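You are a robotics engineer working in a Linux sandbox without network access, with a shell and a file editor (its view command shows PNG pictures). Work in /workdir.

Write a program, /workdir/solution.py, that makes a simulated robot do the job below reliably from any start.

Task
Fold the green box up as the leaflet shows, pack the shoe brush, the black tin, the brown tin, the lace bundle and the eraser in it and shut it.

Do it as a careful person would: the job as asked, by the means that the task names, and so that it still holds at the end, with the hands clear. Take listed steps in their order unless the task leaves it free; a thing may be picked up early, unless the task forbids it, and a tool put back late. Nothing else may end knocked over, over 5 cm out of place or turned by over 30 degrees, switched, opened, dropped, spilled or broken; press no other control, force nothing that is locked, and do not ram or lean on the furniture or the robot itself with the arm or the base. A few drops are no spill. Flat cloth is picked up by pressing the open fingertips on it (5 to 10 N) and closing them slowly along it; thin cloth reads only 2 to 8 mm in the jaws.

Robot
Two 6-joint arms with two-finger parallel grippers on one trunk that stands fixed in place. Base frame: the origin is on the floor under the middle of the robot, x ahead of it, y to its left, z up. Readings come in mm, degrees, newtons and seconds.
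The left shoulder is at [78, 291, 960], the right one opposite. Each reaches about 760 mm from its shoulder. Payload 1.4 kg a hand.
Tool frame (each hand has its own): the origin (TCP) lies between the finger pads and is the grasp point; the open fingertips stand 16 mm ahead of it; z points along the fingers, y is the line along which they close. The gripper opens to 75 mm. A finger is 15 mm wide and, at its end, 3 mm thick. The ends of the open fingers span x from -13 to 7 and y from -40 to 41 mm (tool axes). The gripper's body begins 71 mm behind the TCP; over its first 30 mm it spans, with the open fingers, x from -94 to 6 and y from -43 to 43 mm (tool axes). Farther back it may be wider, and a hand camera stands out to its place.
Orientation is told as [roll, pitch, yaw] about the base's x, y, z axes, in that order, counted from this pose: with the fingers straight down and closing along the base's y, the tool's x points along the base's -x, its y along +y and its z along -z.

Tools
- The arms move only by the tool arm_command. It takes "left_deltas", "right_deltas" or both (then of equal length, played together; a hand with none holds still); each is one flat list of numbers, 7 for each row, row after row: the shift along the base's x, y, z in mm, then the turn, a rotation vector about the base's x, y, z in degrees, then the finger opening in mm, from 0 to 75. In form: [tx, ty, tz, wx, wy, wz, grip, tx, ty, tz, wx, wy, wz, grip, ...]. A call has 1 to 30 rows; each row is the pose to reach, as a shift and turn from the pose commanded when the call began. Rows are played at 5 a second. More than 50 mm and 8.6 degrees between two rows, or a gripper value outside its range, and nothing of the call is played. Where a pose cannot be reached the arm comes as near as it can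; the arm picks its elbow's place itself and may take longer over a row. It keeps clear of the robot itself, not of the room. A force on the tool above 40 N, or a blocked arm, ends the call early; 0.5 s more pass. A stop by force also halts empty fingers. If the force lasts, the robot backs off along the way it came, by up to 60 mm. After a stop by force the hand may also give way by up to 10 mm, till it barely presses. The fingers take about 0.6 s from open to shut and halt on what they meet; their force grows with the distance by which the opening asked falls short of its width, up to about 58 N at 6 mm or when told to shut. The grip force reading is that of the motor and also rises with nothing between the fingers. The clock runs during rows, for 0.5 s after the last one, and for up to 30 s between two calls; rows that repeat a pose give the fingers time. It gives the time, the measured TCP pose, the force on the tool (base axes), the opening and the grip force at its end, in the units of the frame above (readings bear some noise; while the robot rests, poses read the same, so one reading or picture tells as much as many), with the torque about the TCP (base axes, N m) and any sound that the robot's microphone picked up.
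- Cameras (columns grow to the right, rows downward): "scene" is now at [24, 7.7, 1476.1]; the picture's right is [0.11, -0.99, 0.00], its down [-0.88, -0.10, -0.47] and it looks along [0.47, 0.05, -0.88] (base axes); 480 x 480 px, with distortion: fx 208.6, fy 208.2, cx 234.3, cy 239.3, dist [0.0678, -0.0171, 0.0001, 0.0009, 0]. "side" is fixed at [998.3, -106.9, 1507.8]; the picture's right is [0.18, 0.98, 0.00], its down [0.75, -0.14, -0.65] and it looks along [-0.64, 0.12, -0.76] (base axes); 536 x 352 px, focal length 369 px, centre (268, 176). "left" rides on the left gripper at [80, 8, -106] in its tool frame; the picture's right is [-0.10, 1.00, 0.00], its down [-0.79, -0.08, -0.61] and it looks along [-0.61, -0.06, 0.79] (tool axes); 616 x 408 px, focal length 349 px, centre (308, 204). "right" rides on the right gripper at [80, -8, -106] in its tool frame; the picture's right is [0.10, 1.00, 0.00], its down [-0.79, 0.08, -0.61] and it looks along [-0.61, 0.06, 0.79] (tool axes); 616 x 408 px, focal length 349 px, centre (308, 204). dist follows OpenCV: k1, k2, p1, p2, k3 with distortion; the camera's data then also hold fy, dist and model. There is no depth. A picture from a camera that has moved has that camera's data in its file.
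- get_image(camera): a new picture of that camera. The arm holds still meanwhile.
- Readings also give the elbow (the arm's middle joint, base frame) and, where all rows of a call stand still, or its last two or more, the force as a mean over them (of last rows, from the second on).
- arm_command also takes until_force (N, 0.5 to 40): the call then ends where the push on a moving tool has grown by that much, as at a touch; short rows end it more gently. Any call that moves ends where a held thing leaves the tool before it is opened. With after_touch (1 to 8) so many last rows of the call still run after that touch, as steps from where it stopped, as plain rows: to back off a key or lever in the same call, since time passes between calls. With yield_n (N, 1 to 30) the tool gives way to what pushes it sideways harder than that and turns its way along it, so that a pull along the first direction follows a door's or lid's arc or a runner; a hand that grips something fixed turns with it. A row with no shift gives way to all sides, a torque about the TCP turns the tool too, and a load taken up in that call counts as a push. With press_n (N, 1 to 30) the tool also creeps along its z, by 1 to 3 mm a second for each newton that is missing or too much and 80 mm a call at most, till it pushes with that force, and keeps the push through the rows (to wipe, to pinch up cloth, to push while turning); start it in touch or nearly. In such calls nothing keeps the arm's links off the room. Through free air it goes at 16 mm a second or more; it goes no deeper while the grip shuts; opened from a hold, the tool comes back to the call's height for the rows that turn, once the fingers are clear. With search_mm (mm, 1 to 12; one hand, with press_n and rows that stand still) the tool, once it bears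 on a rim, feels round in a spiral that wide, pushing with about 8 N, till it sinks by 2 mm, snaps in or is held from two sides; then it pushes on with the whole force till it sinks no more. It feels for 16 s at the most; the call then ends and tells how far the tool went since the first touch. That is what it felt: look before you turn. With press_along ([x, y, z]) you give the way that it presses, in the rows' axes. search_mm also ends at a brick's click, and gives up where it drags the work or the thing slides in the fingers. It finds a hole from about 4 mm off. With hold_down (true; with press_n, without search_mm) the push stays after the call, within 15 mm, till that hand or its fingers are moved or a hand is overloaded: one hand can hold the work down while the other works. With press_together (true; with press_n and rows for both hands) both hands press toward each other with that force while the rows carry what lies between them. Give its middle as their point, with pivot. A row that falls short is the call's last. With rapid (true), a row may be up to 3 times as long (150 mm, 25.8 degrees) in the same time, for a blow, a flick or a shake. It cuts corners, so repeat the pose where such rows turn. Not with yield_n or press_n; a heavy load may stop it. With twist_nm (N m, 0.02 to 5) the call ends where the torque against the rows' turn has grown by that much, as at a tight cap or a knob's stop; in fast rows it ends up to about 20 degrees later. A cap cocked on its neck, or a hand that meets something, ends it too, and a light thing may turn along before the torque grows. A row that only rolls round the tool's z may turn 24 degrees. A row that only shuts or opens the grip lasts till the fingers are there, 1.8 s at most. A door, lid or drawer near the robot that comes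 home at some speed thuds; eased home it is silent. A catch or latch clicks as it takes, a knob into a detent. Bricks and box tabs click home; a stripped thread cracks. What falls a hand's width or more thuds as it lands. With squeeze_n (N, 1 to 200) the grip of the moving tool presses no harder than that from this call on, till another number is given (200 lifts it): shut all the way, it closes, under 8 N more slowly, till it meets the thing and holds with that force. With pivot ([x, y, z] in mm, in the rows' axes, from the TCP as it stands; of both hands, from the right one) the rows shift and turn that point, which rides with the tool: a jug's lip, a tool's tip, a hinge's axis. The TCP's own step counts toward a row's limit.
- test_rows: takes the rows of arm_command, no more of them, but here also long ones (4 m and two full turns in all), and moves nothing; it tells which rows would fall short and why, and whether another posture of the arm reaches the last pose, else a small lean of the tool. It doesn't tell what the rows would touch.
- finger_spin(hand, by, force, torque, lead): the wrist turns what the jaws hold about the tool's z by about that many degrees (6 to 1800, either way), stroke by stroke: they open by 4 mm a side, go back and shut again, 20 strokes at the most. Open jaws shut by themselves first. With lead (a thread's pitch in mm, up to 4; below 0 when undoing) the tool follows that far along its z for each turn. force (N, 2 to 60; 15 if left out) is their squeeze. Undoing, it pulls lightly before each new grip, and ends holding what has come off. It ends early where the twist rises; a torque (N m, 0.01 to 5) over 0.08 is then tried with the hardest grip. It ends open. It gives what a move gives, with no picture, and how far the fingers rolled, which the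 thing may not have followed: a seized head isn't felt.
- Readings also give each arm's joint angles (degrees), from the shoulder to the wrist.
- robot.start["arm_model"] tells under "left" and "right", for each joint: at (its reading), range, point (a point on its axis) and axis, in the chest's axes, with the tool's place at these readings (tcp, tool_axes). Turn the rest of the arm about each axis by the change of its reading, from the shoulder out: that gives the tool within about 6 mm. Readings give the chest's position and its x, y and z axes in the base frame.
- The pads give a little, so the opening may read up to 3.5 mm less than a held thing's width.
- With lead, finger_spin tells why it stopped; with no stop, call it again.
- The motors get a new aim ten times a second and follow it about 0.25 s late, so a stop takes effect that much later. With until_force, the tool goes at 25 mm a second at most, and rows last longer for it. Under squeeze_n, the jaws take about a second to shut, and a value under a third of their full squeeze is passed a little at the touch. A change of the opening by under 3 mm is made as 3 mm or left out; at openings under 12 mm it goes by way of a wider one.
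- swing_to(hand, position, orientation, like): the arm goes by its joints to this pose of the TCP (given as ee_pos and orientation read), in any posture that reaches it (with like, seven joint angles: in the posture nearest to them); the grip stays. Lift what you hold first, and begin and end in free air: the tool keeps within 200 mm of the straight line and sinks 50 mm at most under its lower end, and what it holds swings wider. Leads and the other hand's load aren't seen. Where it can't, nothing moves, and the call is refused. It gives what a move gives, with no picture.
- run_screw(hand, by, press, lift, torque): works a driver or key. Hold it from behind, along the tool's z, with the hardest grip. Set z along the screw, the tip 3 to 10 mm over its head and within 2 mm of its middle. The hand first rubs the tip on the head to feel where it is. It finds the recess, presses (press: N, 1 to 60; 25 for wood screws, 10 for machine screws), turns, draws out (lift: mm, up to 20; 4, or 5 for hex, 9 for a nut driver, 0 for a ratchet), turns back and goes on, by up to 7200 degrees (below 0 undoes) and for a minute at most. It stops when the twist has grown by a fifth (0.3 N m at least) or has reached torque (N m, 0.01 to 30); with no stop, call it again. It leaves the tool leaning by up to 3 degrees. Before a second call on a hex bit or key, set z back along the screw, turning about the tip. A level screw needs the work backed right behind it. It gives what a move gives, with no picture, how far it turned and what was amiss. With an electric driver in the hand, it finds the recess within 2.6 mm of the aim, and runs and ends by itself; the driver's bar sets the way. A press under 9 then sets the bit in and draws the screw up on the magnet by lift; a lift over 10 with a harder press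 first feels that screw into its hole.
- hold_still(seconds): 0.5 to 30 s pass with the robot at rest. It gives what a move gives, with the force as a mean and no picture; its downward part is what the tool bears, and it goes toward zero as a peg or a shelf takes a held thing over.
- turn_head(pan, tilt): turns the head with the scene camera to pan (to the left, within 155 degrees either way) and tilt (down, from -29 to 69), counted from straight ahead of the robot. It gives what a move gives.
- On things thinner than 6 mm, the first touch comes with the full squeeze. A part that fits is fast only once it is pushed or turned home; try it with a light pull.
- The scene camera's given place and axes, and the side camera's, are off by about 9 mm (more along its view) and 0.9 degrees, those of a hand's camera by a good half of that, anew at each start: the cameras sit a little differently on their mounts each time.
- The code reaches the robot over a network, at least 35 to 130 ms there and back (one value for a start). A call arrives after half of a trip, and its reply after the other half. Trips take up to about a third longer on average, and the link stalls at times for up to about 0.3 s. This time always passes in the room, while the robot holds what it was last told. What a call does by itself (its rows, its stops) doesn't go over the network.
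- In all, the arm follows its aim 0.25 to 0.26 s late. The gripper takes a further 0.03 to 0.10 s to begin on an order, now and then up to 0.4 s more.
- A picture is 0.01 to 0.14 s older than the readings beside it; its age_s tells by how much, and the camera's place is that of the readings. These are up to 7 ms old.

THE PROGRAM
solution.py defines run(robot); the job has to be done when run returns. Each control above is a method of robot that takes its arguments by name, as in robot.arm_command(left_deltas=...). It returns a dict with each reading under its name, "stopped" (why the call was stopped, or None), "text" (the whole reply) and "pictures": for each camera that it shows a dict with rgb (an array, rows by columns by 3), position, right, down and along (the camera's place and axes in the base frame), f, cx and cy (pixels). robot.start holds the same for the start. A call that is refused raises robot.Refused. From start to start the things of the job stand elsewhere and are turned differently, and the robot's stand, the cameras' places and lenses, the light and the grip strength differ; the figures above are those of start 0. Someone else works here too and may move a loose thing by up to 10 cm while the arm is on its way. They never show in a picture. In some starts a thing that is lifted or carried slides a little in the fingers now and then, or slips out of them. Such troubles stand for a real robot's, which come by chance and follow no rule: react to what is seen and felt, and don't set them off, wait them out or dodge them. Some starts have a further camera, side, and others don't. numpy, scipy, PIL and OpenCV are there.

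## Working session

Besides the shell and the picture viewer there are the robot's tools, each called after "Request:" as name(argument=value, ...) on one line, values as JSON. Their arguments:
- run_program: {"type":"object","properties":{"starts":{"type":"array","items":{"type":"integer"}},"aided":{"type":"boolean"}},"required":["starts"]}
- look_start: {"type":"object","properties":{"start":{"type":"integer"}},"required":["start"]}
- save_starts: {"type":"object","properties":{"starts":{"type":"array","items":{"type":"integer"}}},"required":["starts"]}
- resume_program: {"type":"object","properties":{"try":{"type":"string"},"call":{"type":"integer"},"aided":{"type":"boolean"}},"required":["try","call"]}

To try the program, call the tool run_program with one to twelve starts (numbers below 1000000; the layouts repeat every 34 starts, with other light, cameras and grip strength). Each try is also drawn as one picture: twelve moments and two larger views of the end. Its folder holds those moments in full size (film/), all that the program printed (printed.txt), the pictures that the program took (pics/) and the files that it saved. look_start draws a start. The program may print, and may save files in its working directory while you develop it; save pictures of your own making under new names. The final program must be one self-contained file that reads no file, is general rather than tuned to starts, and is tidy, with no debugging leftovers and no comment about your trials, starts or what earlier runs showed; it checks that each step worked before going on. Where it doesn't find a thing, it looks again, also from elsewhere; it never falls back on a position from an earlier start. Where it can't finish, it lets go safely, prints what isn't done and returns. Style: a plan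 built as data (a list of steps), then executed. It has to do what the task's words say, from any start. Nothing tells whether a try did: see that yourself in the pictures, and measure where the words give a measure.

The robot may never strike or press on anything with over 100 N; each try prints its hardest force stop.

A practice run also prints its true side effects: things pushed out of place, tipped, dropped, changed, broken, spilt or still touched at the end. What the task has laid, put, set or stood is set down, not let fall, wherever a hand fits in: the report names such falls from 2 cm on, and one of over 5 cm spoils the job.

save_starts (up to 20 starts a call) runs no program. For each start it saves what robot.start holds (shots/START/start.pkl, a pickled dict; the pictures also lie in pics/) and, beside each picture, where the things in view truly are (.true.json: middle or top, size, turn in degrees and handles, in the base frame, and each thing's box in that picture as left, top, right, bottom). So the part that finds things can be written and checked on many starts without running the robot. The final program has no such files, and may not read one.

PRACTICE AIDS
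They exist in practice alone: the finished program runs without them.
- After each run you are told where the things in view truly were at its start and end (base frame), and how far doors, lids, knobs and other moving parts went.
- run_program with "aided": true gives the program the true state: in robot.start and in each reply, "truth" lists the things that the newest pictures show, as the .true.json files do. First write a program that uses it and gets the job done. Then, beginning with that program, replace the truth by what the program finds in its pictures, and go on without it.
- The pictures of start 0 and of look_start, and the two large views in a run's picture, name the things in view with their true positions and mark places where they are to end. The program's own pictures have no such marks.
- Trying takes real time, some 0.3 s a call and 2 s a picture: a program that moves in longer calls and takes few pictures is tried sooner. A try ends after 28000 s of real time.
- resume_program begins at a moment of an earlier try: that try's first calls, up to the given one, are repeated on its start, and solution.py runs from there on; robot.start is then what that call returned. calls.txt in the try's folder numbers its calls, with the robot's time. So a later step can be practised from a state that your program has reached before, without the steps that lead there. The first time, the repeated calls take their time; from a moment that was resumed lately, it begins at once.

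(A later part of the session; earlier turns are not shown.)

```bash
cd /workdir; cat src/e_sight.py
```

```text
# ---------------------------------------------------------------- seeing

def marks():
    """Points along the outlines: their panel, place, way along the edge, way out of the panel, and if the edge is cut."""
    found = []
    for i, (name, (_, _, _, corners)) in enumerate(PANELS.items()):
        hinges = [p for other, p in PANELS.items() if name in (other, p[0])]
        for a, b in zip(corners, np.roll(corners, -1, 0)):
            along = unit(b - a)
            out = cross(along, Z) * np.sign(dot(cross(along, Z), a - corners.mean(0)))
            cut = all(abs(np.array([a, b]) @ p[1] - p[2]).max() > .1 for p in hinges)
            found += [(i, a + t * along, along, out, cut) for t in spread(4, norm(b - a) - 4, 6) if norm(b - a) > 11]
    return [np.array(column) for column in zip(*found)]


MARK_PANELS, MARKS, MARK_ALONG, MARK_OUT, MARK_CUT = marks()
CARRIES = np.array([[other in family(name) for name in PANELS] for other in PANELS])
BORDERS = np.array([np.resize(ConvexHull(panel[3][:, :2]).equations, (8, 3)) for panel in PANELS.values()])
GRAIN = 4   # pixels to a cell of the coarse pictures


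def ramp(value, low, high):
    return np.clip((value - low) / (high - low), 0, 1)


def logarithmic(rgb):
    return np.log(cv2.GaussianBlur(rgb.astype(np.float32), (0, 0), .7) + 5)


def wood_samples(rgb):
    """The colours of some pixels that show wood, less what they would be in white light."""
    colours = logarithmic(rgb)[::6, ::6].reshape(-1, 3)
    r, g, b = colours.T
    return colours[(abs(r - b - .5) < .25) & (abs(r - g - .17) < .15) & (g > 4.5)] - np.float32([.155, 0, -.28])


class Picture:
    """A picture with its camera's true place and axes, and with what the robot itself hides marked out."""

    def __init__(self, data, eye, axes, white, balls, fingers=()):
        self.eye, self.axes, self.rgb = eye, axes, data["rgb"]
        self.f, self.centre = data["f"], np.array([data["cx"], data["cy"]]) - .5
        if "dist" in data:
            seen, plain = (np.c_[np.diag([self.f, fy, 0])[:, :2], [*self.centre, 1]] for fy in (data["fy"], self.f))
            self.rgb = cv2.undistort(self.rgb, seen, np.array(data["dist"], float), None, plain)
        self.colours = r, g, b = np.moveaxis(logarithmic(self.rgb) - white, 2, 0)
        self.green = ramp(np.minimum(g - r, g - b + .15), .04, .3)
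        height, width = r.shape
        cells = np.stack(np.meshgrid(np.arange(width // GRAIN), np.arange(height // GRAIN)), -1)
        rays = self.rays((cells + .5) * GRAIN - .5)
        radii, far = np.resize(RADII, len(balls)) + 8, norm(balls - eye)
        hidden = (rays @ (balls - eye).T > np.sqrt(np.maximum(far ** 2 - radii ** 2, 0)) + 1e6 * (far < radii)).any(-1)
        hidden = np.uint8(hidden | pierces(eye, eye + 2000 * rays, [(*BEAM[:2], BEAM[2] + 10)]))
        for points in fingers:
            cv2.fillConvexPoly(hidden, cv2.convexHull(np.int32(self.pixels(points) / GRAIN)), 1)
        clear = np.float32(1 - cv2.dilate(hidden, np.ones((5, 5) if len(fingers) else (1, 1))))
        self.clear = cv2.resize(clear, (width, height))
        self.votes = (2 * cv2.resize(self.green, clear.shape[::-1], interpolation=cv2.INTER_AREA) - 1) * clear
        self.doubt = np.repeat([1, .25], 3)   # how far the camera may be shifted and turned from where it is taken to be
        self.slip, self.certainty = np.zeros(6), np.zeros((6, 6))

    def pixels(self, points):
        local = (points - self.eye) @ self.axes
        return self.centre + self.f * local[..., :2] / np.maximum(local[..., 2:], 10)

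    def rays(self, pixels):
        return unit(np.concatenate([(pixels - self.centre) / self.f, np.ones_like(pixels[..., :1])], -1)) @ self.axes.T

    def at(self, layer, pixels):
        return map_coordinates(layer, [pixels[..., 1], pixels[..., 0]], order=1)

    def shows(self, points, blocks):
        """The share of these points that neither the robot nor the blocks hide."""
        return ((self.at(self.clear, self.pixels(points)) > .5) & ~pierces(self.eye, points, blocks)).mean()

    def focus(self):
        """A point ahead of the camera, about where a hand's fingers are."""
        return self.eye + 130 * self.axes[:, 2]

    def nudge(self, twist):
        turn, focus = rot(twist[3:]), self.focus()
        self.eye, self.axes, self.slip = focus + twist[:3] + turn @ (self.eye - focus), turn @ self.axes, self.slip + twist

    def agreement(self, box):
        """How many more cells are green than not where this box would be seen."""
        shape = np.zeros_like(self.votes)
        for name, points in EDGES.items():
            cv2.fillPoly(shape, [np.int32(8 * ((self.pixels(box.on(name, points)) + .5) / GRAIN - .5))], 1, shift=3)
        return np.vdot(shape, self.votes)

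    def visible(self, box):
        """The marks at which green should end: their panels, places, pixels and the way out of the green."""
        R, t = (np.array(part) for part in zip(*(box.frames[name] for name in PANELS)))
        eyes = apply(R.swapaxes(1, 2), self.eye - t)
        faces, axes = np.sign(eyes[:, 2]) * CARD / 2, R[MARK_PANELS]
        points, out = t[MARK_PANELS] + apply(axes, MARKS + faces[MARK_PANELS, None] * Z), apply(axes, MARK_OUT)
        pixels, far = self.pixels(points), norm(points - self.eye)
        normals = unit(self.pixels(points + apply(axes, MARK_ALONG)) - pixels)[:, ::-1] * [1, -1]
        widths = dot(self.pixels(points + out) - pixels, normals)
        normals *= np.sign(widths)[:, None]
        rays = self.rays(pixels + normals * np.array([-3, 2, 5])[:, None, None])[:, None] @ R
        depths = (faces - eyes[:, 2])[:, None] / (rays[..., 2] + 1e-9)
        hits = eyes[:, None, :2] + depths[..., None] * rays[..., :2]
        met = (hits @ BORDERS[..., :2].swapaxes(1, 2) + BORDERS[:, None, :, 2]).max(-1) < 1.5
        depths = np.where(met & (depths > 0) & (np.arange(len(R))[:, None] != MARK_PANELS), depths, np.inf).min(1)
        cut = MARK_CUT & (dot(out, self.eye - points) * CARD * self.f / far ** 2 > 1.3)
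        good = (depths[:2].min(0) > far + 1) & (cut | np.isinf(depths[1:].min(0))) & (abs(widths) > .2 * self.f / far)
        good &= (self.at(self.clear, pixels) > .9) & ((points - self.eye) @ self.axes[:, 2] > 40)
        return MARK_PANELS[good], points[good], pixels[good], normals[good]

    def edges(self, box, reach):
        """How far out from its marks the green really ends, and how a change of the box or the camera moves them."""
        panels, points, pixels, normals = self.visible(box)
        steps, rows = np.arange(-reach - 3, reach + 3.1, .5), np.arange(len(points))
        lines = pixels[:, None] + steps[:, None] * normals[:, None]
        green, clear = self.at(self.green, lines), self.at(self.clear, lines) > .5
        sums = np.cumsum(green, 1)
        inside, outside = (sums[:, 5:-7] - sums[:, :-12]) / 5, (sums[:, 11:-1] - sums[:, 6:-6]) / 5
        drops = (inside - outside) * clear[:, :-12] * clear[:, 12:] * (inside > .55)
        best = (drops * np.exp(-.4 * (steps[6:-6] / reach) ** 2)).argmax(1)
        slopes = np.maximum(-np.diff(green, axis=1), 0)[rows[:, None], best[:, None] + np.arange(2, 10)]
        offsets = steps[best + 6] + slopes @ np.linspace(-1.75, 1.75, 8) / (slopes.sum(1) + 1e-6)
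        depth = (points - self.eye) @ self.axes[:, 2]
        pull = np.c_[self.f * normals, -dot(normals, pixels - self.centre)] @ self.axes.T / depth[:, None]
        origins, axes = (np.array(part) for part in zip((box.origin, Z), *map(box.crease, PANELS)))
        turns = np.radians(dot(pull[:, None], cross(axes, points[:, None] - origins)))
        turns[:, 1:] *= CARRIES[panels]
        moves = np.c_[pull[:, :2], turns, -pull, -np.radians(cross(points - self.focus(), pull))]
        return np.where(drops[rows, best] > .25, offsets, np.inf), moves


def place_roughly(box, pictures, loose=(), step=32):
    """The box moved, and its loose folds turned, till it covers the green in the pictures best."""
    def rating(change):
        now = box.changed(change)
        return areas @ [picture.agreement(now) for picture in pictures] - 4 * abs(change[3:]).sum() - 4 * norm(change[:3])

    areas = np.array([(GRAIN * norm(box.origin - picture.eye) / picture.f) ** 2 for picture in pictures])
    moves = np.eye(3 + len(PANELS))
    best = 0 * moves[0]
    slides = [np.r_[box.R[:2, :2] @ m[:2], m[2], best[3:]] for m in
              np.array([(1, 0, 0), (0, 1, 0), (0, 0, .4), (.7, 0, .3), (-.7, 0, .3)]) for m in (m, -m)]
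    while step >= 2:
        if step in (32, 8):
            for i in (3 + list(PANELS).index(name) for name in loose):
                angles = np.r_[0, np.arange(0, 105, 6) - box.folds[list(PANELS)[i - 3]]]
                best = max((best + (a - best[i]) * moves[i] for a in angles), key=rating)
        for _ in range(8):
            better = max([best] + [best + step * slide for slide in slides], key=rating)
            if better is best:
                break
            best = better
        step //= 2
    return box.changed(best)


def fit(box, pictures, freedom, reaches=(12, 12, 8, 8, 5, 5, 3, 3)):
    """The box, and each camera, moved within their freedom onto the edges.

    Also gives the share of marks that found an edge, and the doubt that is left about each fold.
    """
    count = len(freedom)
    priors, change = np.concatenate([freedom] + [picture.doubt for picture in pictures]) ** -2., np.zeros(count)
    for reach in reaches:
        matrix = np.diag(priors)
        vector, found = -priors * np.concatenate([change] + [picture.slip for picture in pictures]), []
        for i, picture in enumerate(pictures):
            offsets, moves = picture.edges(box.changed(change), reach)
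            weighted = moves.T * .4 / (1 + (offsets / max(reach / 3, 1)) ** 2) / max(reach / 4, 1) ** 2
            columns = np.r_[:count, count + 6 * i:count + 6 * i + 6]
            matrix[np.ix_(columns, columns)] += weighted @ moves
            vector[columns] += weighted @ np.nan_to_num(offsets, posinf=0)
            picture.certainty = (weighted @ moves)[count:, count:]
            found.append(abs(offsets) < 2)
        step = np.linalg.solve(matrix, vector)
        change += step[:count]
        for picture, twist in zip(pictures, step[count:].reshape(-1, 6)):
            picture.nudge(twist)
    found = np.concatenate(found)
    return box.changed(change), found.sum() / (len(found) + 10), dict(zip(PANELS, np.diag(np.linalg.inv(matrix))[3:] ** .5))


def freedom(shift, turn, fold=.01, loose=()):
    return np.array([shift, shift, turn, .01] + [15 if name in loose else fold for name in list(PANELS)[1:]])


def locate(picture, box):
    """Move a camera whose place is only roughly known till the box's edges fit; gives the share of them that do."""
    seen = place_roughly(box, [picture], step=16)
    turn = box.R @ seen.R.T
    picture.eye, picture.axes = box.origin + turn @ (picture.eye - seen.origin), turn @ picture.axes
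    picture.doubt, doubt = np.repeat([20, 4], 3), picture.doubt
    share = fit(box, [picture], freedom(.01, .01), np.ceil(np.geomspace(picture.f / 14, 3, 14)))[1]
    picture.doubt, picture.slip = doubt, np.zeros(6)
    return share


FINGER_EDGE = np.array([(6.5, 43.5, -2), (6.5, 40.1, 14.8), (6.5, 39.3, 16), (6.5, 37.7, 16), (-5.5, 37.5, 16), (-24, 37.5, -2.5)])
FINGER_ENDS = np.array([(6.5, -38.5, 16), (6.5, 38.5, 16)])


def fingertips(hand, pictures):
    """The pixels at which a hand's camera shows the ends of the open fingers."""
    camera, ends = copy.copy(pictures[0]), []
    camera.eye, camera.axes = hand.mount
    roots = [cv2.GaussianBlur(np.sqrt(picture.rgb.astype(np.float32)).sum(2), (0, 0), .8) for picture in pictures]
    slopes = [(cv2.Sobel(root, -1, 1, 0), cv2.Sobel(root, -1, 0, 1)) for root in roots]
    for side, end in zip((-1, 1), FINGER_ENDS):
        corners = camera.pixels(FINGER_EDGE * [1, side, 1])
        points, normals = (np.array(part) for part in zip(*(
            (a + (b - a) * t, side * unit(b - a)[::-1] * [-1, 1]) for a, b in zip(corners, corners[1:])
            for count in [int(min(norm(b - a), 14))] for t in (np.arange(count) + .5) / count)))
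        best = np.zeros(2)
        for span in (np.arange(-32, 33), np.linspace(-1.2, 1.2, 17)):
            shifts = best + np.array(list(itertools.product(span, span)))
            pixels = shifts[:, None] + points
            contrast = sum(np.clip(camera.at(across, pixels) * normals[:, 0] + camera.at(down, pixels) * normals[:, 1], -30, 45)
                           for across, down in slopes)
            best = shifts[contrast.sum(1).argmax()]
        ends.append(camera.pixels(end) + best)
    return np.array(ends)


def calibrate(views, touches, box):
    """Fit the arms' errors to pictures located on the blank and to touches of it; gives the blank where it then is."""
    sigmas = np.r_[1.2, [2.5] * 5, 10, 10, 3, [4] * 3, [.5] * 3, .01, .04, .04, .2, .2, .01, [.15] * 6]
    known = []
    for hand, pictures in views.items():
        reads, focus, axes = (np.array(part) for part in zip(*((p.read, p.focus(), p.axes) for p in pictures)))
        spreads = [np.linalg.inv(p.certainty + 1e-4 * np.eye(6)) + np.diag(np.repeat([.7, .22], 3) ** 2) for p in pictures]
        known.append((hand, copy.copy(pictures[0]), reads, hand.weight(reads), focus, axes,
                      np.linalg.inv(np.linalg.cholesky(spreads)), fingertips(hand, pictures)))

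    def residuals(x):
        out, turn = [x[:3] / [9, 9, 1]], rot(x[2] * Z)
        for errors, (hand, camera, reads, weight, focus, axes, scales, ends) in zip(x[3:].reshape(2, 27), known):
            eyes, views = hand.camera(reads, errors, weight)
            misses = np.c_[eyes + 130 * views[..., 2] - (focus - box.origin) @ turn.T - box.origin - x[:3] * [1, 1, 0],
                           rotvec(views @ (turn @ axes).swapaxes(1, 2))]
            camera.eye, camera.axes = hand.mount[0] + errors[9:12], rot(errors[12:15]) @ hand.mount[1]
            out += [apply(scales, misses).ravel(), 2 * (camera.pixels(FINGER_ENDS) - ends).ravel(), errors / sigmas]
            for read, tip in touches[hand]:
                p, R = hand.chain(read + hand.misreading(read, errors))[:2]
                out.append([2 * ((p + R @ tip)[2] + errors[8] - TABLE - CARD)])
        return np.concatenate(out)

    result = least_squares(residuals, np.zeros(57), loss="soft_l1", f_scale=2)
    for hand, errors in zip(views, result.x[3:].reshape(2, 27)):
        hand.errors, hand.target = errors, hand.target - hand.misreading(hand.read) + hand.misreading(hand.read, errors)
    return Box(*(box.where + result.x[:3]))


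def grid(middle, size, scale, yaw=0.):
    """Points on the level plane around a point: rows run along x, columns along y."""
    span = np.arange(-size, size + 1, scale)
    return middle + np.stack(np.meshgrid(span, span, 0, indexing="ij"), -1)[:, :, 0] @ yawed(yaw).T


def from_above(picture, layer, points):
    return np.float32(picture.at(layer * picture.clear, picture.pixels(points)))


def match(shapes, middle, scale, yaws):
    """Where weighted outlines (map, corners, weight) fit their maps best: the mean rating, and x, y and yaw."""
    half = int(max(norm(corners[:, :2]).max() for _, corners, _ in shapes) / scale) + 2
    maps = {id(plane): plane for plane, _, _ in shapes}

    def rate(yaw):
        stamps = {key: np.zeros((2 * half + 1,) * 2, np.float32) for key in maps}
        for plane, corners, weight in shapes:
            cells = corners[:, :2] @ yawed(yaw)[:2, :2].T / scale + half
            cv2.fillPoly(stamps[id(plane)], [np.int32(8 * cells[:, ::-1])], weight, shift=3)
        rating = sum(cv2.filter2D(maps[key], -1, stamp, borderType=cv2.BORDER_CONSTANT) for key, stamp in stamps.items())
        cell = np.array(np.unravel_index(rating.argmax(), rating.shape))
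        return rating.max() / sum(abs(stamp).sum() for stamp in stamps.values()), *(middle[:2] + scale * (cell - len(rating) // 2)), yaw

    best = max(map(rate, yaws))
    if len(yaws) > 1:
        best = max(map(rate, best[3] + (yaws[1] - yaws[0]) * np.linspace(-.6, .6, 7)))
    return best[0], np.array(best[1:])


def band(a, b, width):
    """A level strip along the line from a to b, on its left side or, with a width below 0, on its right."""
    a, b = np.array([a, b], float)
    side = width * unit(b - a)[::-1] * [-1, 1]
    return np.array([a, b, b + side, a + side])


def find_blank(picture):
    middle = np.array([400, 100, TABLE])
    green = from_above(picture, 2 * picture.green - 1, grid(middle, 600, 6))
    rating, where = match([(green, panel[3], 1) for panel in PANELS.values()], middle, 6, np.arange(0, 360, 6.))
    return Box(*where) if rating > .25 else None


# The table's own axes begin at its near right corner and run to the right and away from the robot.
TABLE_OUTLINE = np.array([(-1000, 0), (0, 0), (0, 345), (165, 345), (165, 715), (-100, 715)])


def woodiness(picture):
    r, g, b = picture.colours
    return ramp(r - b, .16, .32) * ramp(g, -.6, -.3)


def find_table(picture, near):
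    """The place and the axes of the table's near right corner."""
    wood = from_above(picture, 2 * woodiness(picture) - 1, grid(near, 1000, 5))
    strips = [(wood, band(a, b, 25 * side), side) for side in (-1, 1) for a, b in zip(TABLE_OUTLINE, TABLE_OUTLINE[1:])]
    rating, (x, y, yaw) = match(strips, near, 5, np.arange(-130, 20, 3.))
    return rating, np.array([x, y, TABLE]), yawed(yaw)


def find_leaflet(picture, corner, axes):
    """The place and the axes of the middle of the leaflet's foot."""
    r, g, b = picture.colours
    near = corner + axes @ [-500, 400, 0]
    white, wood = (from_above(picture, 2 * layer - 1, grid(near, 360, 4))
                   for layer in (ramp(r - b, .25, .12) * ramp(g, -.1, .1), woodiness(picture)))
    foot = band((-210, 0), (210, 0), 30)
    x, y, yaw = match([(wood, band((-240, -22), (240, -22), 60), 1), (white, foot, 1), (wood, foot, -1)],
                      near, 4, atan2(axes[1, 0], axes[0, 0]) + np.arange(-21, 22, 3.))[1]
    return np.array([x, y, TABLE]), yawed(yaw)


# The length, width and height of each of the goods, and the height from which on it shows its colour.
GOODS = {"shoe brush": (110, 34, 23, 20), "black tin": (55, 55, 20, 0), "brown tin": (55, 55, 20, 8),
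         "lace bundle": (74, 24, 17, 2), "eraser": (50, 30, 20, 0)}


def outline(name, place, yaw):
    """Points around the foot of one of the goods."""
    length, width = GOODS[name][:2]
    turns = np.arange(0, 360, 30.)
    points = np.c_[cos(turns), sin(turns), 0 * turns]
    if length != width:
        points = np.clip(2 * points, -1, 1)
    return place + points * [length / 2, width / 2, 0] @ yawed(yaw).T


def as_block(name, place, yaw, margin=0):
    half = np.array(GOODS[name][:3]) / 2
    return place + half * Z, yawed(yaw), half * ([.9, .9, 1] if half[0] == half[1] else 1) + margin


def likeness(picture, name, near):
    """How much each pixel looks like one of the goods, and like the wood or the card that it may lie on.

    Brightness counts against that of the surroundings, as seen at about the distance of a point.
    """
    (r, g, b), scale = picture.colours, picture.f / norm(near - picture.eye)
    wood = ramp(abs(r - g - .17), .14, .08) * ramp(abs(g - b - .36), .24, .16)
    ground, window = np.maximum(wood, picture.green) * picture.clear, (int(110 * scale),) * 2
    red, green = (layer - cv2.blur(layer * ground, window) / (cv2.blur(ground, window) + 1e-3) for layer in (r, g))
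    if name == "shoe brush":
        return ramp(red, 0, .35) * wood, ground
    if name == "black tin":
        layer = ramp(green, -.2, -.65) * ramp(abs(r - g - .04), .24, .16)
    elif name == "brown tin":
        layer = ramp(r - g, .22, .36) * ramp(g - b, .22, .34) * ramp(green, .2, 0)
    elif name == "lace bundle":
        label = ramp(green, 0, .2) * ramp(abs(r - b - .1), .22, .14) * ramp(r - g, -.1, -.03)
        layer = np.maximum(ramp(r - g, .25, .42) * ramp(g - b, .38, .28), .6 * label)
    else:
        layer = ramp(g - b, .45, .65) * ramp(r - g, .42, .32) * ramp(r - g, -.1, 0)
    return cv2.morphologyEx(layer, cv2.MORPH_CLOSE, np.ones((2 * int(4 * scale) + 1,) * 2)), ground


def find_good(picture, name, near, size, possible):
    """How well one of the goods stands out on all sides, somewhere around a point on its support; its place and yaw."""
    length, width, *heights = GOODS[name]
    scale, (layer, ground), round_one = 2 if size < 200 else 4, likeness(picture, name, near), length == width
    inside, yaws = np.array([length, width]) * (.8 if round_one else .92), np.arange(0, 90, 30.) if round_one else np.arange(0, 180, 9.)

    def mean(plane, sides):
        return cv2.blur(plane, tuple(2 * np.int32(sides[::-1] / scale / 2) + 1), borderType=cv2.BORDER_CONSTANT)

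    def rate(points):
        plane = np.minimum(*(from_above(picture, layer, points + height * Z) for height in heights))
        seen, under = (from_above(picture, part, points + heights[0] * Z) for part in (1, ground))
        around = [np.roll(mean(plane + .4 * (1 - seen), np.where(np.arange(2) == axis, 10, inside)), side * round((extent / 2 + 9) / scale), axis)
                  for axis, extent in enumerate((length, width)) for side in (-1, 1)]
        lies = ramp(mean(under, inside + 60) / (mean(seen, inside + 60) + .01), .3, .45) * (norm(points - near) < size)
        return (mean(plane, inside) - .6 * np.max(around, 0) - .4 * np.mean(around, 0)) * lies

    places = np.array([grid(near, size + length / 2 + 20, scale, yaw) for yaw in yaws])
    ratings = np.array([rate(points) for points in places])
    ratings[ratings > .1] *= possible(places[ratings > .1])
    best = ratings >= .85 * ratings.max()
    ratings, places, yaws = ratings[best], places[best], yaws[best.nonzero()[0]]
    weights = (ratings - ratings.min() + 1e-3) * (norm(places - places[ratings.argmax()]) < 20)
    return ratings.max(), weights @ places / weights.sum(), atan2(weights @ sin(2 * yaws), weights @ cos(2 * yaws)) / 2
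```

```bash
cd /workdir; cat src/i_packing.py src/j_job.py src/k_plan.py
```

```text
# ---------------------------------------------------------------- packing

DOWN = attitude(-Z, -X)
GRIP = np.array([-2, 0, 8.])   # the point of the tool that lies in the middle of a held thing
SQUEEZE = 20
# Where the goods go in the tray (u, v, yaw); they leave room for the fingers, the lid's wings and its tuck.
ARRANGEMENTS = [dict(zip(GOODS, np.array(slots) * [side, 1, 1])) for side in (1, -1) for slots in (
    [(-28, -36, 0), (-57, 33, 0), (6, 33, 0), (64, 35, 90), (60, -36, 0)],
    [(-28, -36, 0), (-57, 33, 0), (6, 33, 0), (64, -22, 90), (60, 52, 0)])]
Grips = collections.namedtuple("Grips", "score width offset lean tilt R middle height")


@functools.cache
def stances(name, spare):
    """The ways to hold one of the goods that lies at the origin, with the fingers opened by so much more than it is wide.

    Also gives the openings, and points along the fingers' edges. A far thing is taken higher up, so that the hand can
    lean more before its camera meets the table.
    """
    length, width, height, _ = GOODS[name]
    turns = range(0, 360, 10 if length == width else 90 if length < 60 else 180)
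    offsets = np.array([0, -.25, .25, -.5, .5]) * (length - 40) if length > 60 else (0, -7)
    tilts = (0,) if length == width else (0, -7, 7, -14, 14)
    leans = [(lean, 0) for lean in range(-14, 50, 7)] + [(53, 0), (56, 0), (56, 5), (58, 5)]
    turn, offset, tilt, lean, up = np.array([(*a, *b) for a in itertools.product(turns, offsets, tilts) for b in leans], float).T
    R = yawed(turn) @ rot(tilt[:, None] * X) @ rot(-lean[:, None] * Y) @ DOWN
    held = np.where(turn % 180, length, width)
    opening = np.minimum(held + spare, 75)
    points = (fingers(0)[::4] + np.sign(fingers(9)[::4] * Y) * opening[:, None, None] / 2 - GRIP) @ R.swapaxes(1, 2)
    over, middle = 2.5 + up - points[..., 2].min(1), offset[:, None] * yawed(turn)[..., 0]
    score = np.minimum(3 * (height - 6 - up - (opening + held) / 2 * sin(abs(tilt))), 30)
    return Grips(score, held, offset, lean, tilt, R, middle, over), opening, points + (middle + over[:, None] * Z)[:, None]


def above(p, R):
    """The place to which a thing is lifted, a little way back along the fingers."""
    return p + 75 * Z - 12 * R[..., 2]


def around(box, goods, name):
    """The walls of the tray and the other goods, as obstacles."""
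    return box.blocks(["base"]) + [as_block(other, *where) for other, where in goods.items() if other != name]


class Packer(Folder):
    """Puts the goods into the tray."""

    arrangement = ARRANGEMENTS[0]

    def grips(self, hand, name, place, yaw, spare, blocks):
        """The ways in which a hand can hold one of the goods that lies at a place."""
        (score, held, offset, lean, tilt, R, middle, over), opening, points = stances(name, spare)
        R, middle = yawed(yaw) @ R, place + middle @ yawed(yaw).T
        p = middle + over[:, None] * Z - R @ GRIP
        a = hand.solve(np.array([p, above(p, R), p + 15 * Z - 55 * R[..., 2]]), R)
        score = np.minimum(score, 3 * hand.room(a).min(0))
        good = score > 0
        balls = hand.balls(a[:, good], opening[good])
        near = [block for block in blocks if distances(place, [block]) < 120] + [COLUMN]
        score[good] = np.min([score[good], gaps(balls, self.room).min((0, 2)) - 5, tucked(balls).min(0) - 15,
                              gaps(balls, blocks)[..., FINGERS:].min((0, 2)),
                              2 * gaps(balls, [self.board, TABLETOP])[..., FINGERS:].min((0, 2)) + 4,
                              4 * distances(place + points[good] @ yawed(yaw).T, near).min(-1) - 4], 0)
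        score *= 1 - abs(tilt) / 90 - abs(offset) / 2.5 / GOODS[name][0] - abs(lean - 10) / 300
        return Grips(*(part[score > 0] for part in (score, held, offset, lean, tilt, R, middle, over)))

    def transfer(self, name, slot, box, goods, hands=None):
        """The best way to bring one of the goods to a slot: score, hand, width held, and the waypoints here and there."""
        best, blocks = (0, None), around(box, goods, name)
        for hand in hands or self.hands:
            here = self.grips(hand, name, *goods[name], 18, blocks)
            if here.score.max(initial=0) <= best[0]:
                continue
            there = self.grips(hand, name, box.place((*slot[:2], CARD)), box.yaw + slot[2], 9, blocks)
            width, offset, lean, tilt = (abs(a[:, None] - b) for a, b in zip(here[1:5], there[1:5]))
            level = 30 - 99 * (width + offset) - (lean * GOODS[name][0] / 240) ** 2 - (tilt / 2.5) ** 2
            scores = np.minimum(np.minimum(here.score[:, None], there.score), level)
            scores += (scores > 0) * (here.score[:, None] + there.score + level) / 20
            if scores.max(initial=0) > best[0]:
                i, j = np.unravel_index(scores.argmax(), scores.shape)
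                best = scores[i, j], (hand, here.width[i], *((grips.middle[k] + here.height[i] * Z, grips.R[k])
                                                             for grips, k in ((here, i), (there, j))))
        return best

    def rate_arrangement(self, slots, names, box):
        """How much room the hands have while they pack these goods in this way, as far as they get."""
        goods, total = self.lying(box), 0
        for name in names:
            score = self.transfer(name, slots[name], box, goods)[0]
            if score <= 0:
                break
            goods[name] = box.place((*slots[name][:2], CARD)), box.yaw + slots[name][2]
            total += np.sqrt(18 * min(score, 18))
        return total / len(names)

    def packed(self, name):
        """Whether one of the goods lies in the tray, clear of where the wings and the tuck come down."""
        if name not in self.goods or not self.goods[name][0]:
            return False
        u, v, _ = outline(name, *self.goods[name][1:]).T
        return abs(u).max() < 94 and v.min() > -70 and v.max() < 94

    def fetch(self, name, slot):
        """Bring a hand over one of the goods, look at it from there and choose how to move it."""
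        for _ in range(3):
            before = self.lying()
            plan = self.transfer(name, slot, self.box, before)[1]
            if not plan:
                raise Trouble(f"the hands find no room to pack the {name}")
            hand, _, (p, R), (q, Q) = plan
            over, other = hand.posture(way(p + 15 * Z - 55 * R[:, 2], R, 75, tip=GRIP)), self.other(hand)
            swept = hand.balls(np.linspace(over[0], hand.posture(way(above(q, Q), Q, 75, tip=GRIP))[0], 8), 75.)
            self.travel({other: self.aside(other, swept, [self.box]), hand: over}, around(self.box, before, None))
            if not self.spot(self.picture(hand.name), name, before[name][0], 30, .25, .3):
                self.find_goods([name])
            elif cdist(outline(name, *before[name]), outline(name, *self.lying()[name])).min(1).max() < 18:
                return self.transfer(name, slot, self.box, self.lying(), [hand])[1] or plan
        raise Trouble(f"the {name} does not lie still")

    def set_down(self, hand, p, R, width):
        """Set a held thing down with a light push and let go of it."""
        self.move({hand: [way(q, R, 0, tip=GRIP) for q in (above(p, R), p + 25 * Z)]}, 16, rest=0)
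        self.move({hand: [way(p + 2 * Z, R, 0, tip=GRIP), way(p, R, 0, -3 * Z, GRIP)]}, 7, rest=2)
        self.carrying = False
        self.grasp(hand, min(width + 9, 75), squeeze_n=200)
        self.move({hand: [way(q, R, hand.grip, tip=GRIP) for q in (p + 3 * Z, above(p, R))]}, 16)

    def put(self, name):
        slot, box = self.arrangement[name], self.box
        hand, width, (p, R), (q, Q) = self.fetch(name, slot)
        opening, goods = min(width + 18, 75), self.lying()
        blocks = [(middle, axes, half + GOODS[name][0] / 5) for middle, axes, half in around(box, goods, name)]
        self.move({hand: [way(p + 25 * Z, R, opening, tip=GRIP), way(p, R, opening, tip=GRIP)]}, 9, rest=2)
        self.grasp(hand, 0, squeeze_n=SQUEEZE)
        self.furnish(but=name)
        if abs(hand.opening - width + 1.5) > 6:
            raise Trouble(f"the fingers did not get hold of the {name}")
        self.carrying = True
        try:
            self.move({hand: [way(above(p, R), R, 0, tip=GRIP)]}, 16)
            self.travel({hand: hand.posture(way(above(q, Q), Q, 0, tip=GRIP))}, blocks, parking=False)
            self.glance()
            turn = self.box.R @ box.R.T
            self.set_down(hand, self.box.origin + turn @ (q - box.origin), turn @ Q, width)
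        except Trouble:
            if self.carrying and hand.opening > width / 2:
                self.travel({hand: hand.posture(way(above(p, R), R, 0, tip=GRIP))}, blocks, parking=False)
                self.set_down(hand, p, R, width)
            raise
        self.goods[name] = True, np.r_[slot[:2], CARD], slot[2]
        self.find_goods([name])
# ---------------------------------------------------------------- the steps

# Where the free hand may press the box down (u, v, height).
FRONT_SPOTS = [(u, v, CARD) for u in (-60, -20, 20, 60) for v in (-40, 0, 40)]
TRAY_SPOTS = [(u, v, CARD) for u in (-45, 0, 45) for v in (-35, 10)]
RIM_SPOTS = [(u, v, 54.5) for u in (-101.5, 101.5) for v in (-60, -30, 20)]
SHUT_SPOTS = [spot for spot in RIM_SPOTS if spot[1] < 0] + [(u, -89, 56) for u in (-90, -60, 60, 90)]


class Job(Packer):
    """The steps of the leaflet. Each leaves in `box` what it expects; a look afterwards tells how it went."""

    def touch(self, hand):
        """Press on the blank's base in postures that differ much; gives the readings and the points of the tool that touch."""
        room, _, spots, turns = self.holds(hand, [(0, -50, CARD), (0, 50, CARD)], -9 * Z, [self.box])
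        good = (room > room.max(initial=0) - 10) & (PRESSES[turns, 2, 2] < -.85)
        holds, touches = list(zip(spots[good], turns[good])), []
        postures = [hand.posture(pressing(self.box, hold, height=40))[0] for hold in holds]
        for _ in range(2 * bool(holds)):
            i = cdist(postures, [hand.target]).argmax() if touches else cdist(postures, [hand.target]).argmin()
            self.travel({hand: (postures[i], 0)})
            with contextlib.suppress(Trouble):
                self.press({hand: holds[i]}, 9)
                touches.append((hand.actual() - hand.misreading(hand.read), PRESS_TIPS[holds[i][1]]))
            self.lift_off({hand: holds[i]})
        self.stand_back()
        return touches

    def get_ready(self):
        """Find the blank and the furniture, and measure the arms and the cameras on the blank."""
        for _ in range(4):
            self.note_furniture(self.find_box())
            views = {hand: self.study(hand) for hand in self.hands}
            before, scene = self.box, self.find_box()
            if norm(self.box.where - before.where) < 5 and min(map(len, views.values())) > 4:
                break
        else:
            raise Trouble("the arms could not be measured on the blank")
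        self.box = calibrate(views, dict.fromkeys(self.hands, ()), before)
        self.box = calibrate(views, {hand: self.touch(hand) for hand in self.hands}, before)
        locate(scene, self.box)
        eye, axes = scene.given
        self.head = (scene.eye - eye) @ axes, axes.T @ scene.axes
        self.note_furniture(scene)
        self.see()
        self.find_board()

    def start(self, make, spots, press, need=12):
        """Begin the best of some moves, after shifting the box if the hands have too little room where it stands."""
        moves = make(self.box)
        score, *choice = self.choose(moves, self.box.where, spots, press)
        if score < need:
            better, place = self.survey(moves, spots, press)
            if better > score + 3:
                self.shift(place)
                score, *choice = self.choose(make(self.box), self.box.where, spots, press)
        return self.begin(*choice, press)

    def shift(self, place):
        """Slide the flat blank to a place, or lead it there by a wall, with a new grip whenever the wrist runs out."""
        if max(self.box.folds["left"], self.box.folds["right"]) < 70:
            self.slide(*place)
            return self.look()
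        for _ in range(4):
            here = self.box.where
            for share in (1, .6, .35):
                change = share * (place - here)
                moves = carry_moves(self.box, [(here + change * t, {}) for t in spread(0, 1, 25 / max(norm(change * [1, 1, 4]), 25))])
                if self.choose(moves, here)[0] > 8:
                    break
            self.carry(moves)
            self.look()
            if share == 1:
                return

    def pinch(self, hand, move, thickness):
        self.work(hand, move.parts["meet"], 12)
        self.grasp(hand, 0, squeeze_n=200)
        if abs(hand.opening - thickness + 1) > thickness / 2.2:
            raise Trouble("the fingers did not get hold of the card")

    def let_go(self, hand, move):
        self.carrying, self.box = False, move.boxes[-1]
        self.work(hand, move.parts["open"], rest=3, squeeze_n=200)
        self.work(hand, move.parts["away"], 14)
        self.unhold()

    def carry(self, moves):
        hand, move = self.begin(*self.choose(moves, self.box.where)[1:])
        self.pinch(hand, move, 10 if "front" in move.touches else CARD)
        self.carrying = True
        if len(move.parts["there"]) > 1:
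            self.work(hand, move.parts["there"], 14)
            self.wait(8)
        self.work(hand, move.parts["back"], 14)
        self.let_go(hand, move)

    def lift(self, make, spots):
        hand, move = self.start(make, spots, 15, 14)
        count, shift = sum(part.startswith("lift") for part in move.parts), 0
        for stage in range(count):
            sink, lift = move.parts[f"sink {stage}"], move.parts[f"lift {stage}"]
            self.work(hand, sink, 8, shift)
            if sink[-1][3].any():
                shift -= hand.lag() * Z
            self.work(hand, move.parts[f"meet {stage}"], 8, shift)
            self.work(hand, lift, 5.5, shift)
            if stage == count - 1:
                self.insist(hand, lift[-1], shift)
                self.wait(8)
            elif norm(hand.lag()) > 24:
                raise Trouble("the finger slipped off the card's edge")
            self.work(hand, move.parts[f"ease {stage}"], 9, shift)
        self.box = move.boxes[-1]
        self.work(hand, move.parts["away"], 14)
        self.unhold()

    def insist(self, hand, waypoint, shift):
        """Push harder while the card holds the finger back."""
        p, R, grip, wrench = waypoint
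        for _ in range(3):
            force = norm(wrench[:3])
            behind = dot(hand.lag(), wrench[:3]) / force
            if behind < 3 or force > 12:
                break
            wrench = wrench * (1 + min(.4 * behind, 3.5) / force)
            self.work(hand, [(p, R, grip, wrench)], 5, shift, rest=2)

    def fold(self, make, spots, press, need=12):
        hand, move = self.start(make, spots, press, need)
        self.pinch(hand, move, CARD)
        self.work(hand, move.parts["fold"], 9)
        self.wait(8)
        self.work(hand, move.parts["ease"], 12)
        self.let_go(hand, move)

    def start_side(self, name):
        hand, move = self.start(lambda box: span_moves(box, name), None, 0)
        self.work(hand, move.parts["press"], 4, rest=2)
        self.work(hand, move.parts["squeeze"], rest=7, squeeze_n=14)
        self.work(hand, move.parts["lift"], 5)
        self.wait(5)
        self.work(hand, move.parts["ease"])
        self.let_go(hand, move)

    def raise_side(self, name):
        inward = -PANELS[name][1][0]
        self.lift(lambda box: side_moves(box, name), [(inward * u, v, CARD) for u in (0, 40) for v in (-60, -20, 20, 60)])

    def fold_ear(self, name):
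        rows = (0, 50, 118, 190) if "front" in name else (0, -50, -118 * (self.box.folds["front"] < 2))
        self.fold(lambda box: ear_moves(box, name), [(u, v, CARD) for u in (-65, -20, 20, 65) for v in rows], 8)

    def raise_front(self, _):
        self.lift(front_moves, FRONT_SPOTS)

    def roll_over(self, hand, push):
        """Push the front wall's flap over the ears, easing off each time that it catches on them."""
        self.work(hand, push[:13], 6)
        (p, R, grip, wrench), goal = push[11], 13
        for _ in range(20):
            self.work(hand, [push[goal]], 6)
            behind = -hand.lag()[2]
            if behind > 6.5:
                self.work(hand, [(p, R, grip, .3 * wrench)], 6)
            elif goal == len(push) - 1:
                return
            goal = min(goal + (behind < 11), len(push) - 1)
        raise Trouble("the flap does not get past the ears")

    def lock_front(self, _):
        self.clicks = 0
        hand, move = self.start(roll_moves, FRONT_SPOTS, 15)
        self.roll_over(hand, move.parts["push"])
        self.work(hand, move.parts["roll"], 6)
        self.work(hand, move.parts["pinch"], 6, rest=4)
        if not 6 < hand.opening < 13:
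            raise Trouble("the fingers did not get hold of the front wall")
        self.box, other = move.boxes[-1], self.other(hand)
        self.unhold()
        ridge = self.helper(hand, move, self.box.where, {})[1].anew(self.box)
        self.travel({other: other.posture(ridge.ways[0])}, parking=False)
        for part in ("press", "harder", "press", "harder"):
            if not self.clicks:
                self.grasp(hand, 0)
                self.work(other, ridge.parts[part], 5, rest=3)
                self.grasp(hand, 20)
        self.work(hand, move.parts["away"], 12)
        self.work(other, ridge.parts["away"], 10)

    def tipping_plan(self, starts):
        """The best score, start and move for tipping the tray from one of these places.

        A course gives the box's place at the start, when it is tipped and at the end: it slides meanwhile, so that
        neither the tray nor the lid nor the hand meets anything.
        """
        box, random = self.box, self.random
        progress, folds = tipping(box)
        shapes = [box.folded(f) for f in folds]

        def places(courses, steps):
            return interp1d(range(3), courses, axis=1)(progress[steps])

        def clear(courses):
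            free = 25 - norm(np.diff(courses, axis=1, prepend=box.where + 0 * courses[:, :1]) * [1, 1, 2]).sum(1) / 100
            for k in range(len(shapes) - 1, -1 if len(starts) > 1 else 2, -1):
                good = free > 0
                free[good] = np.minimum(free[good], 3 * self.space([shapes[k]], places(courses[good], k)))
            return free

        def rate(courses, hand, move):
            scores = self.rate(hand, move, places(courses, np.clip(move.kept - 3, 0, len(shapes) - 1)))[0]
            return np.minimum(scores * .6 ** self.tried[move.name], clear(courses) if len(courses) < 99 else room)

        legs = random.normal(size=(5000, 3, 3)) * [60, 80, 35] * random.uniform(size=(5000, 3, 1)) * [[0], [2], [1.5]]
        courses = random.choice(starts, 5000)[:, None] + np.cumsum(legs, 1)
        room = clear(courses)
        courses, room = (part[np.argsort(-np.minimum(room, 12), kind="stable")[:250]] for part in (courses, room))
        moves = carry_moves(box, [(box.where, f) for f in folds], range(-45, 46, 15), (-60, -35, 0, 35, 60))
        for move in moves:
            move.kept = np.r_[0, 2:len(move.ways) - 2:2, len(move.ways) - 1]
        rated = [(rate(courses, hand, move), hand, move) for move in moves for hand in self.hands]
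        found = []
        for scores, hand, move in sorted(rated, key=lambda r: -r[0].max())[:6]:
            course = courses[scores.argmax()]
            for size in (25, 20, 14, 10, 6, 4):
                near = np.r_[[course], course + size * random.normal(size=(50, 3, 3)) * [1, 1, .4] * [[len(starts) > 1], [1], [1]]]
                scores = rate(near, hand, move)
                course = near[scores.argmax()]
            start, course = course[0], list(zip(places(course[None], slice(None))[0], folds))
            move = carrying(Box(*start, box.folds), course, *move.arguments[1:])
            found.append((min(scores.max(), self.choose([move], start)[0]), start, move))
        return max(found, key=lambda plan: plan[0])

    def raise_back(self, _):
        """Tip the tray onto its back wall, after shifting it if there is too little room for that where it stands."""
        score, _, move = self.tipping_plan(self.box.where[None])
        if score < 10:
            better, place, other = self.tipping_plan(self.places(self.box.where, 190, 400))
            if better > score + 3:
                self.shift(place)
                move = other.anew(self.box)
        self.carry([move])

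    def raise_lid(self, _):
        hand, move = self.start(swing_moves, TRAY_SPOTS + RIM_SPOTS, 12)
        self.work(hand, move.parts["push"], 14)
        self.wait(8)
        self.box = move.boxes[-1]
        self.work(hand, move.parts["ease"] + move.parts["away"], 16)
        self.unhold()

    def fold_wing(self, name):
        self.fold(lambda box: wing_moves(box, name), TRAY_SPOTS, 11, 9)

    def fold_tuck(self, _):
        self.fold(tuck_moves, TRAY_SPOTS + RIM_SPOTS, 12)

    def arrange(self, names):
        """Choose how the goods go into the tray, and shift the tray if the hands cannot fill it where it stands."""
        box = self.box
        choices = ARRANGEMENTS if len(names) == len(GOODS) else [self.arrangement]

        def plan(place, slots):
            return self.rate_arrangement(slots, names, Box(*place, box.folds)) - norm((place - box.where) * [1, 1, 3]) / 120, place, slots

        def best(plans):
            return max(plans, key=lambda plan: plan[0])

        here = there = best(plan(box.where, slots) for slots in choices)
        for size in (190, 190, 190, 60, 30):
            if there[0] < 17 - size / 100 and here[0] < 13.5:
                places = self.places(box.where if size > 100 else there[1], size, 200)[:20]
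                there = best([there] + [plan(place, choices[i % len(choices)] if size > 100 else there[2]) for i, place in enumerate(places)])
                there = best(plan(there[1], slots) for slots in choices)
        _, place, self.arrangement = there if there[0] > here[0] + .5 else here
        if place is not box.where:
            self.shift(place)

    def pack(self, name):
        self.find_goods([other for other in GOODS if other not in self.goods or other == name])
        self.furnish()
        if not self.packed(name):
            self.arrange([other for other in GOODS if not self.packed(other)])
            self.put(name)

    def shut(self, _):
        hand, move = self.start(shut_moves, SHUT_SPOTS, 12)
        self.work(hand, move.parts["over"], 12, rest=2)
        self.box = move.boxes[move.held - 1]
        self.unhold()
        other = self.other(hand)
        self.travel({other: self.aside(other, move.swept(hand), move.keys[4])}, parking=False)
        for part in ("hook", "enter", "down", "press"):
            self.work(hand, move.parts[part], 8, rest=2)
        self.wait(8)
        self.box = move.boxes[-1]
        self.work(hand, move.parts["away"], 10)

    def back_off(self):
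        """Let go, and draw the hands back from what they touch; shut fingers that hold the box down leave last."""
        self.carrying = False
        for hand in sorted(self.hands, key=lambda hand: -hand.opening):
            if self.hold and hand is self.hold[0]:
                self.hold = None
            p, R = hand.pose(hand.actual())
            grip = min(hand.opening + 18, 75) if hand.opening > .8 or hand.grip else 0
            for out in (unit(Z - 2 * R[:, 2]), -R[:, 2], Z) if self.clearance(hand, hand.actual(), grip, self.box.blocks()) < 15 else ():
                with contextlib.suppress(Trouble):
                    self.work(hand, [(p, R, grip, np.zeros(6))], rest=3)
                    self.work(hand, [(p + 55 * out, R, grip, np.zeros(6))], 12)
                    break
        self.hold = None
# ---------------------------------------------------------------- the plan

# A folding step is done when each panel of its goal stands at least at that angle.
Step = collections.namedtuple("Step", "words action thing goal loose", defaults=({}, ()))
LID = ["back", "lid", "tuck"]
PLAN = [
    *(step for side in ("right", "left") for step in (
        Step(f"bend the {side} side off the table", Job.start_side, side, {side: 5}, [side]),
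        Step(f"raise the {side} side", Job.raise_side, side, {side: 82}, family(side)))),
    *(Step(f"fold the {ear} in", Job.fold_ear, ear, {ear: 78}, [ear]) for ear in ("right front ear", "left front ear", "right back ear")),
    Step("raise the front wall", Job.raise_front, None, {"front": 35}, family("front")),
    Step("roll the front wall over its ears and lock it", Job.lock_front, None, {"front": 82, "inner": 75}, family("front")),
    Step("fold the left back ear in", Job.fold_ear, "left back ear", {"left back ear": 78}, ["left back ear"]),
    Step("raise the back wall", Job.raise_back, None, {"back": 22}, ["back"]),
    Step("raise the lid", Job.raise_lid, None, {"lid": 11}, LID),
    *(Step(f"fold the {wing} in", Job.fold_wing, wing, {wing: 89}, [wing] + LID) for wing in ("right wing", "left wing")),
    Step("fold the tuck in", Job.fold_tuck, None, {"tuck": 62}, LID),
    *(Step(f"pack the {name}", Job.pack, name) for name in GOODS),
    Step("shut the lid", Job.shut, None, {"back": 80, "lid": 85}, LID),
]
ATTEMPTS = 6


def done(job, step, leeway):
    if step.thing in GOODS:
        return job.packed(step.thing)
    return all(job.box.folds[name] >= least - leeway for name, least in step.goal.items())


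def carry_out(job, step):
    """Try a step till a look shows that it is done."""
    for attempt in range(ATTEMPTS):
        try:
            step.action(job, step.thing)
        except Trouble as trouble:
            print(f"{step.words}: {trouble}")
            job.back_off()
        job.look(step.goal, step.loose)
        if done(job, step, max(attempt - 1, 0)):
            return
    raise Trouble(f"could not {step.words}")


def run(robot):
    job, steps = Job(robot), list(PLAN)
    try:
        job.get_ready()
        while steps:
            carry_out(job, steps[0])
            steps.pop(0)
    except (Trouble, robot.Refused) as trouble:
        print(f"Stopped: {trouble}. Not done: {'; '.join(step.words for step in steps)}.")
        job.back_off()
    with contextlib.suppress(Trouble, robot.Refused):
        job.stand_back()
```

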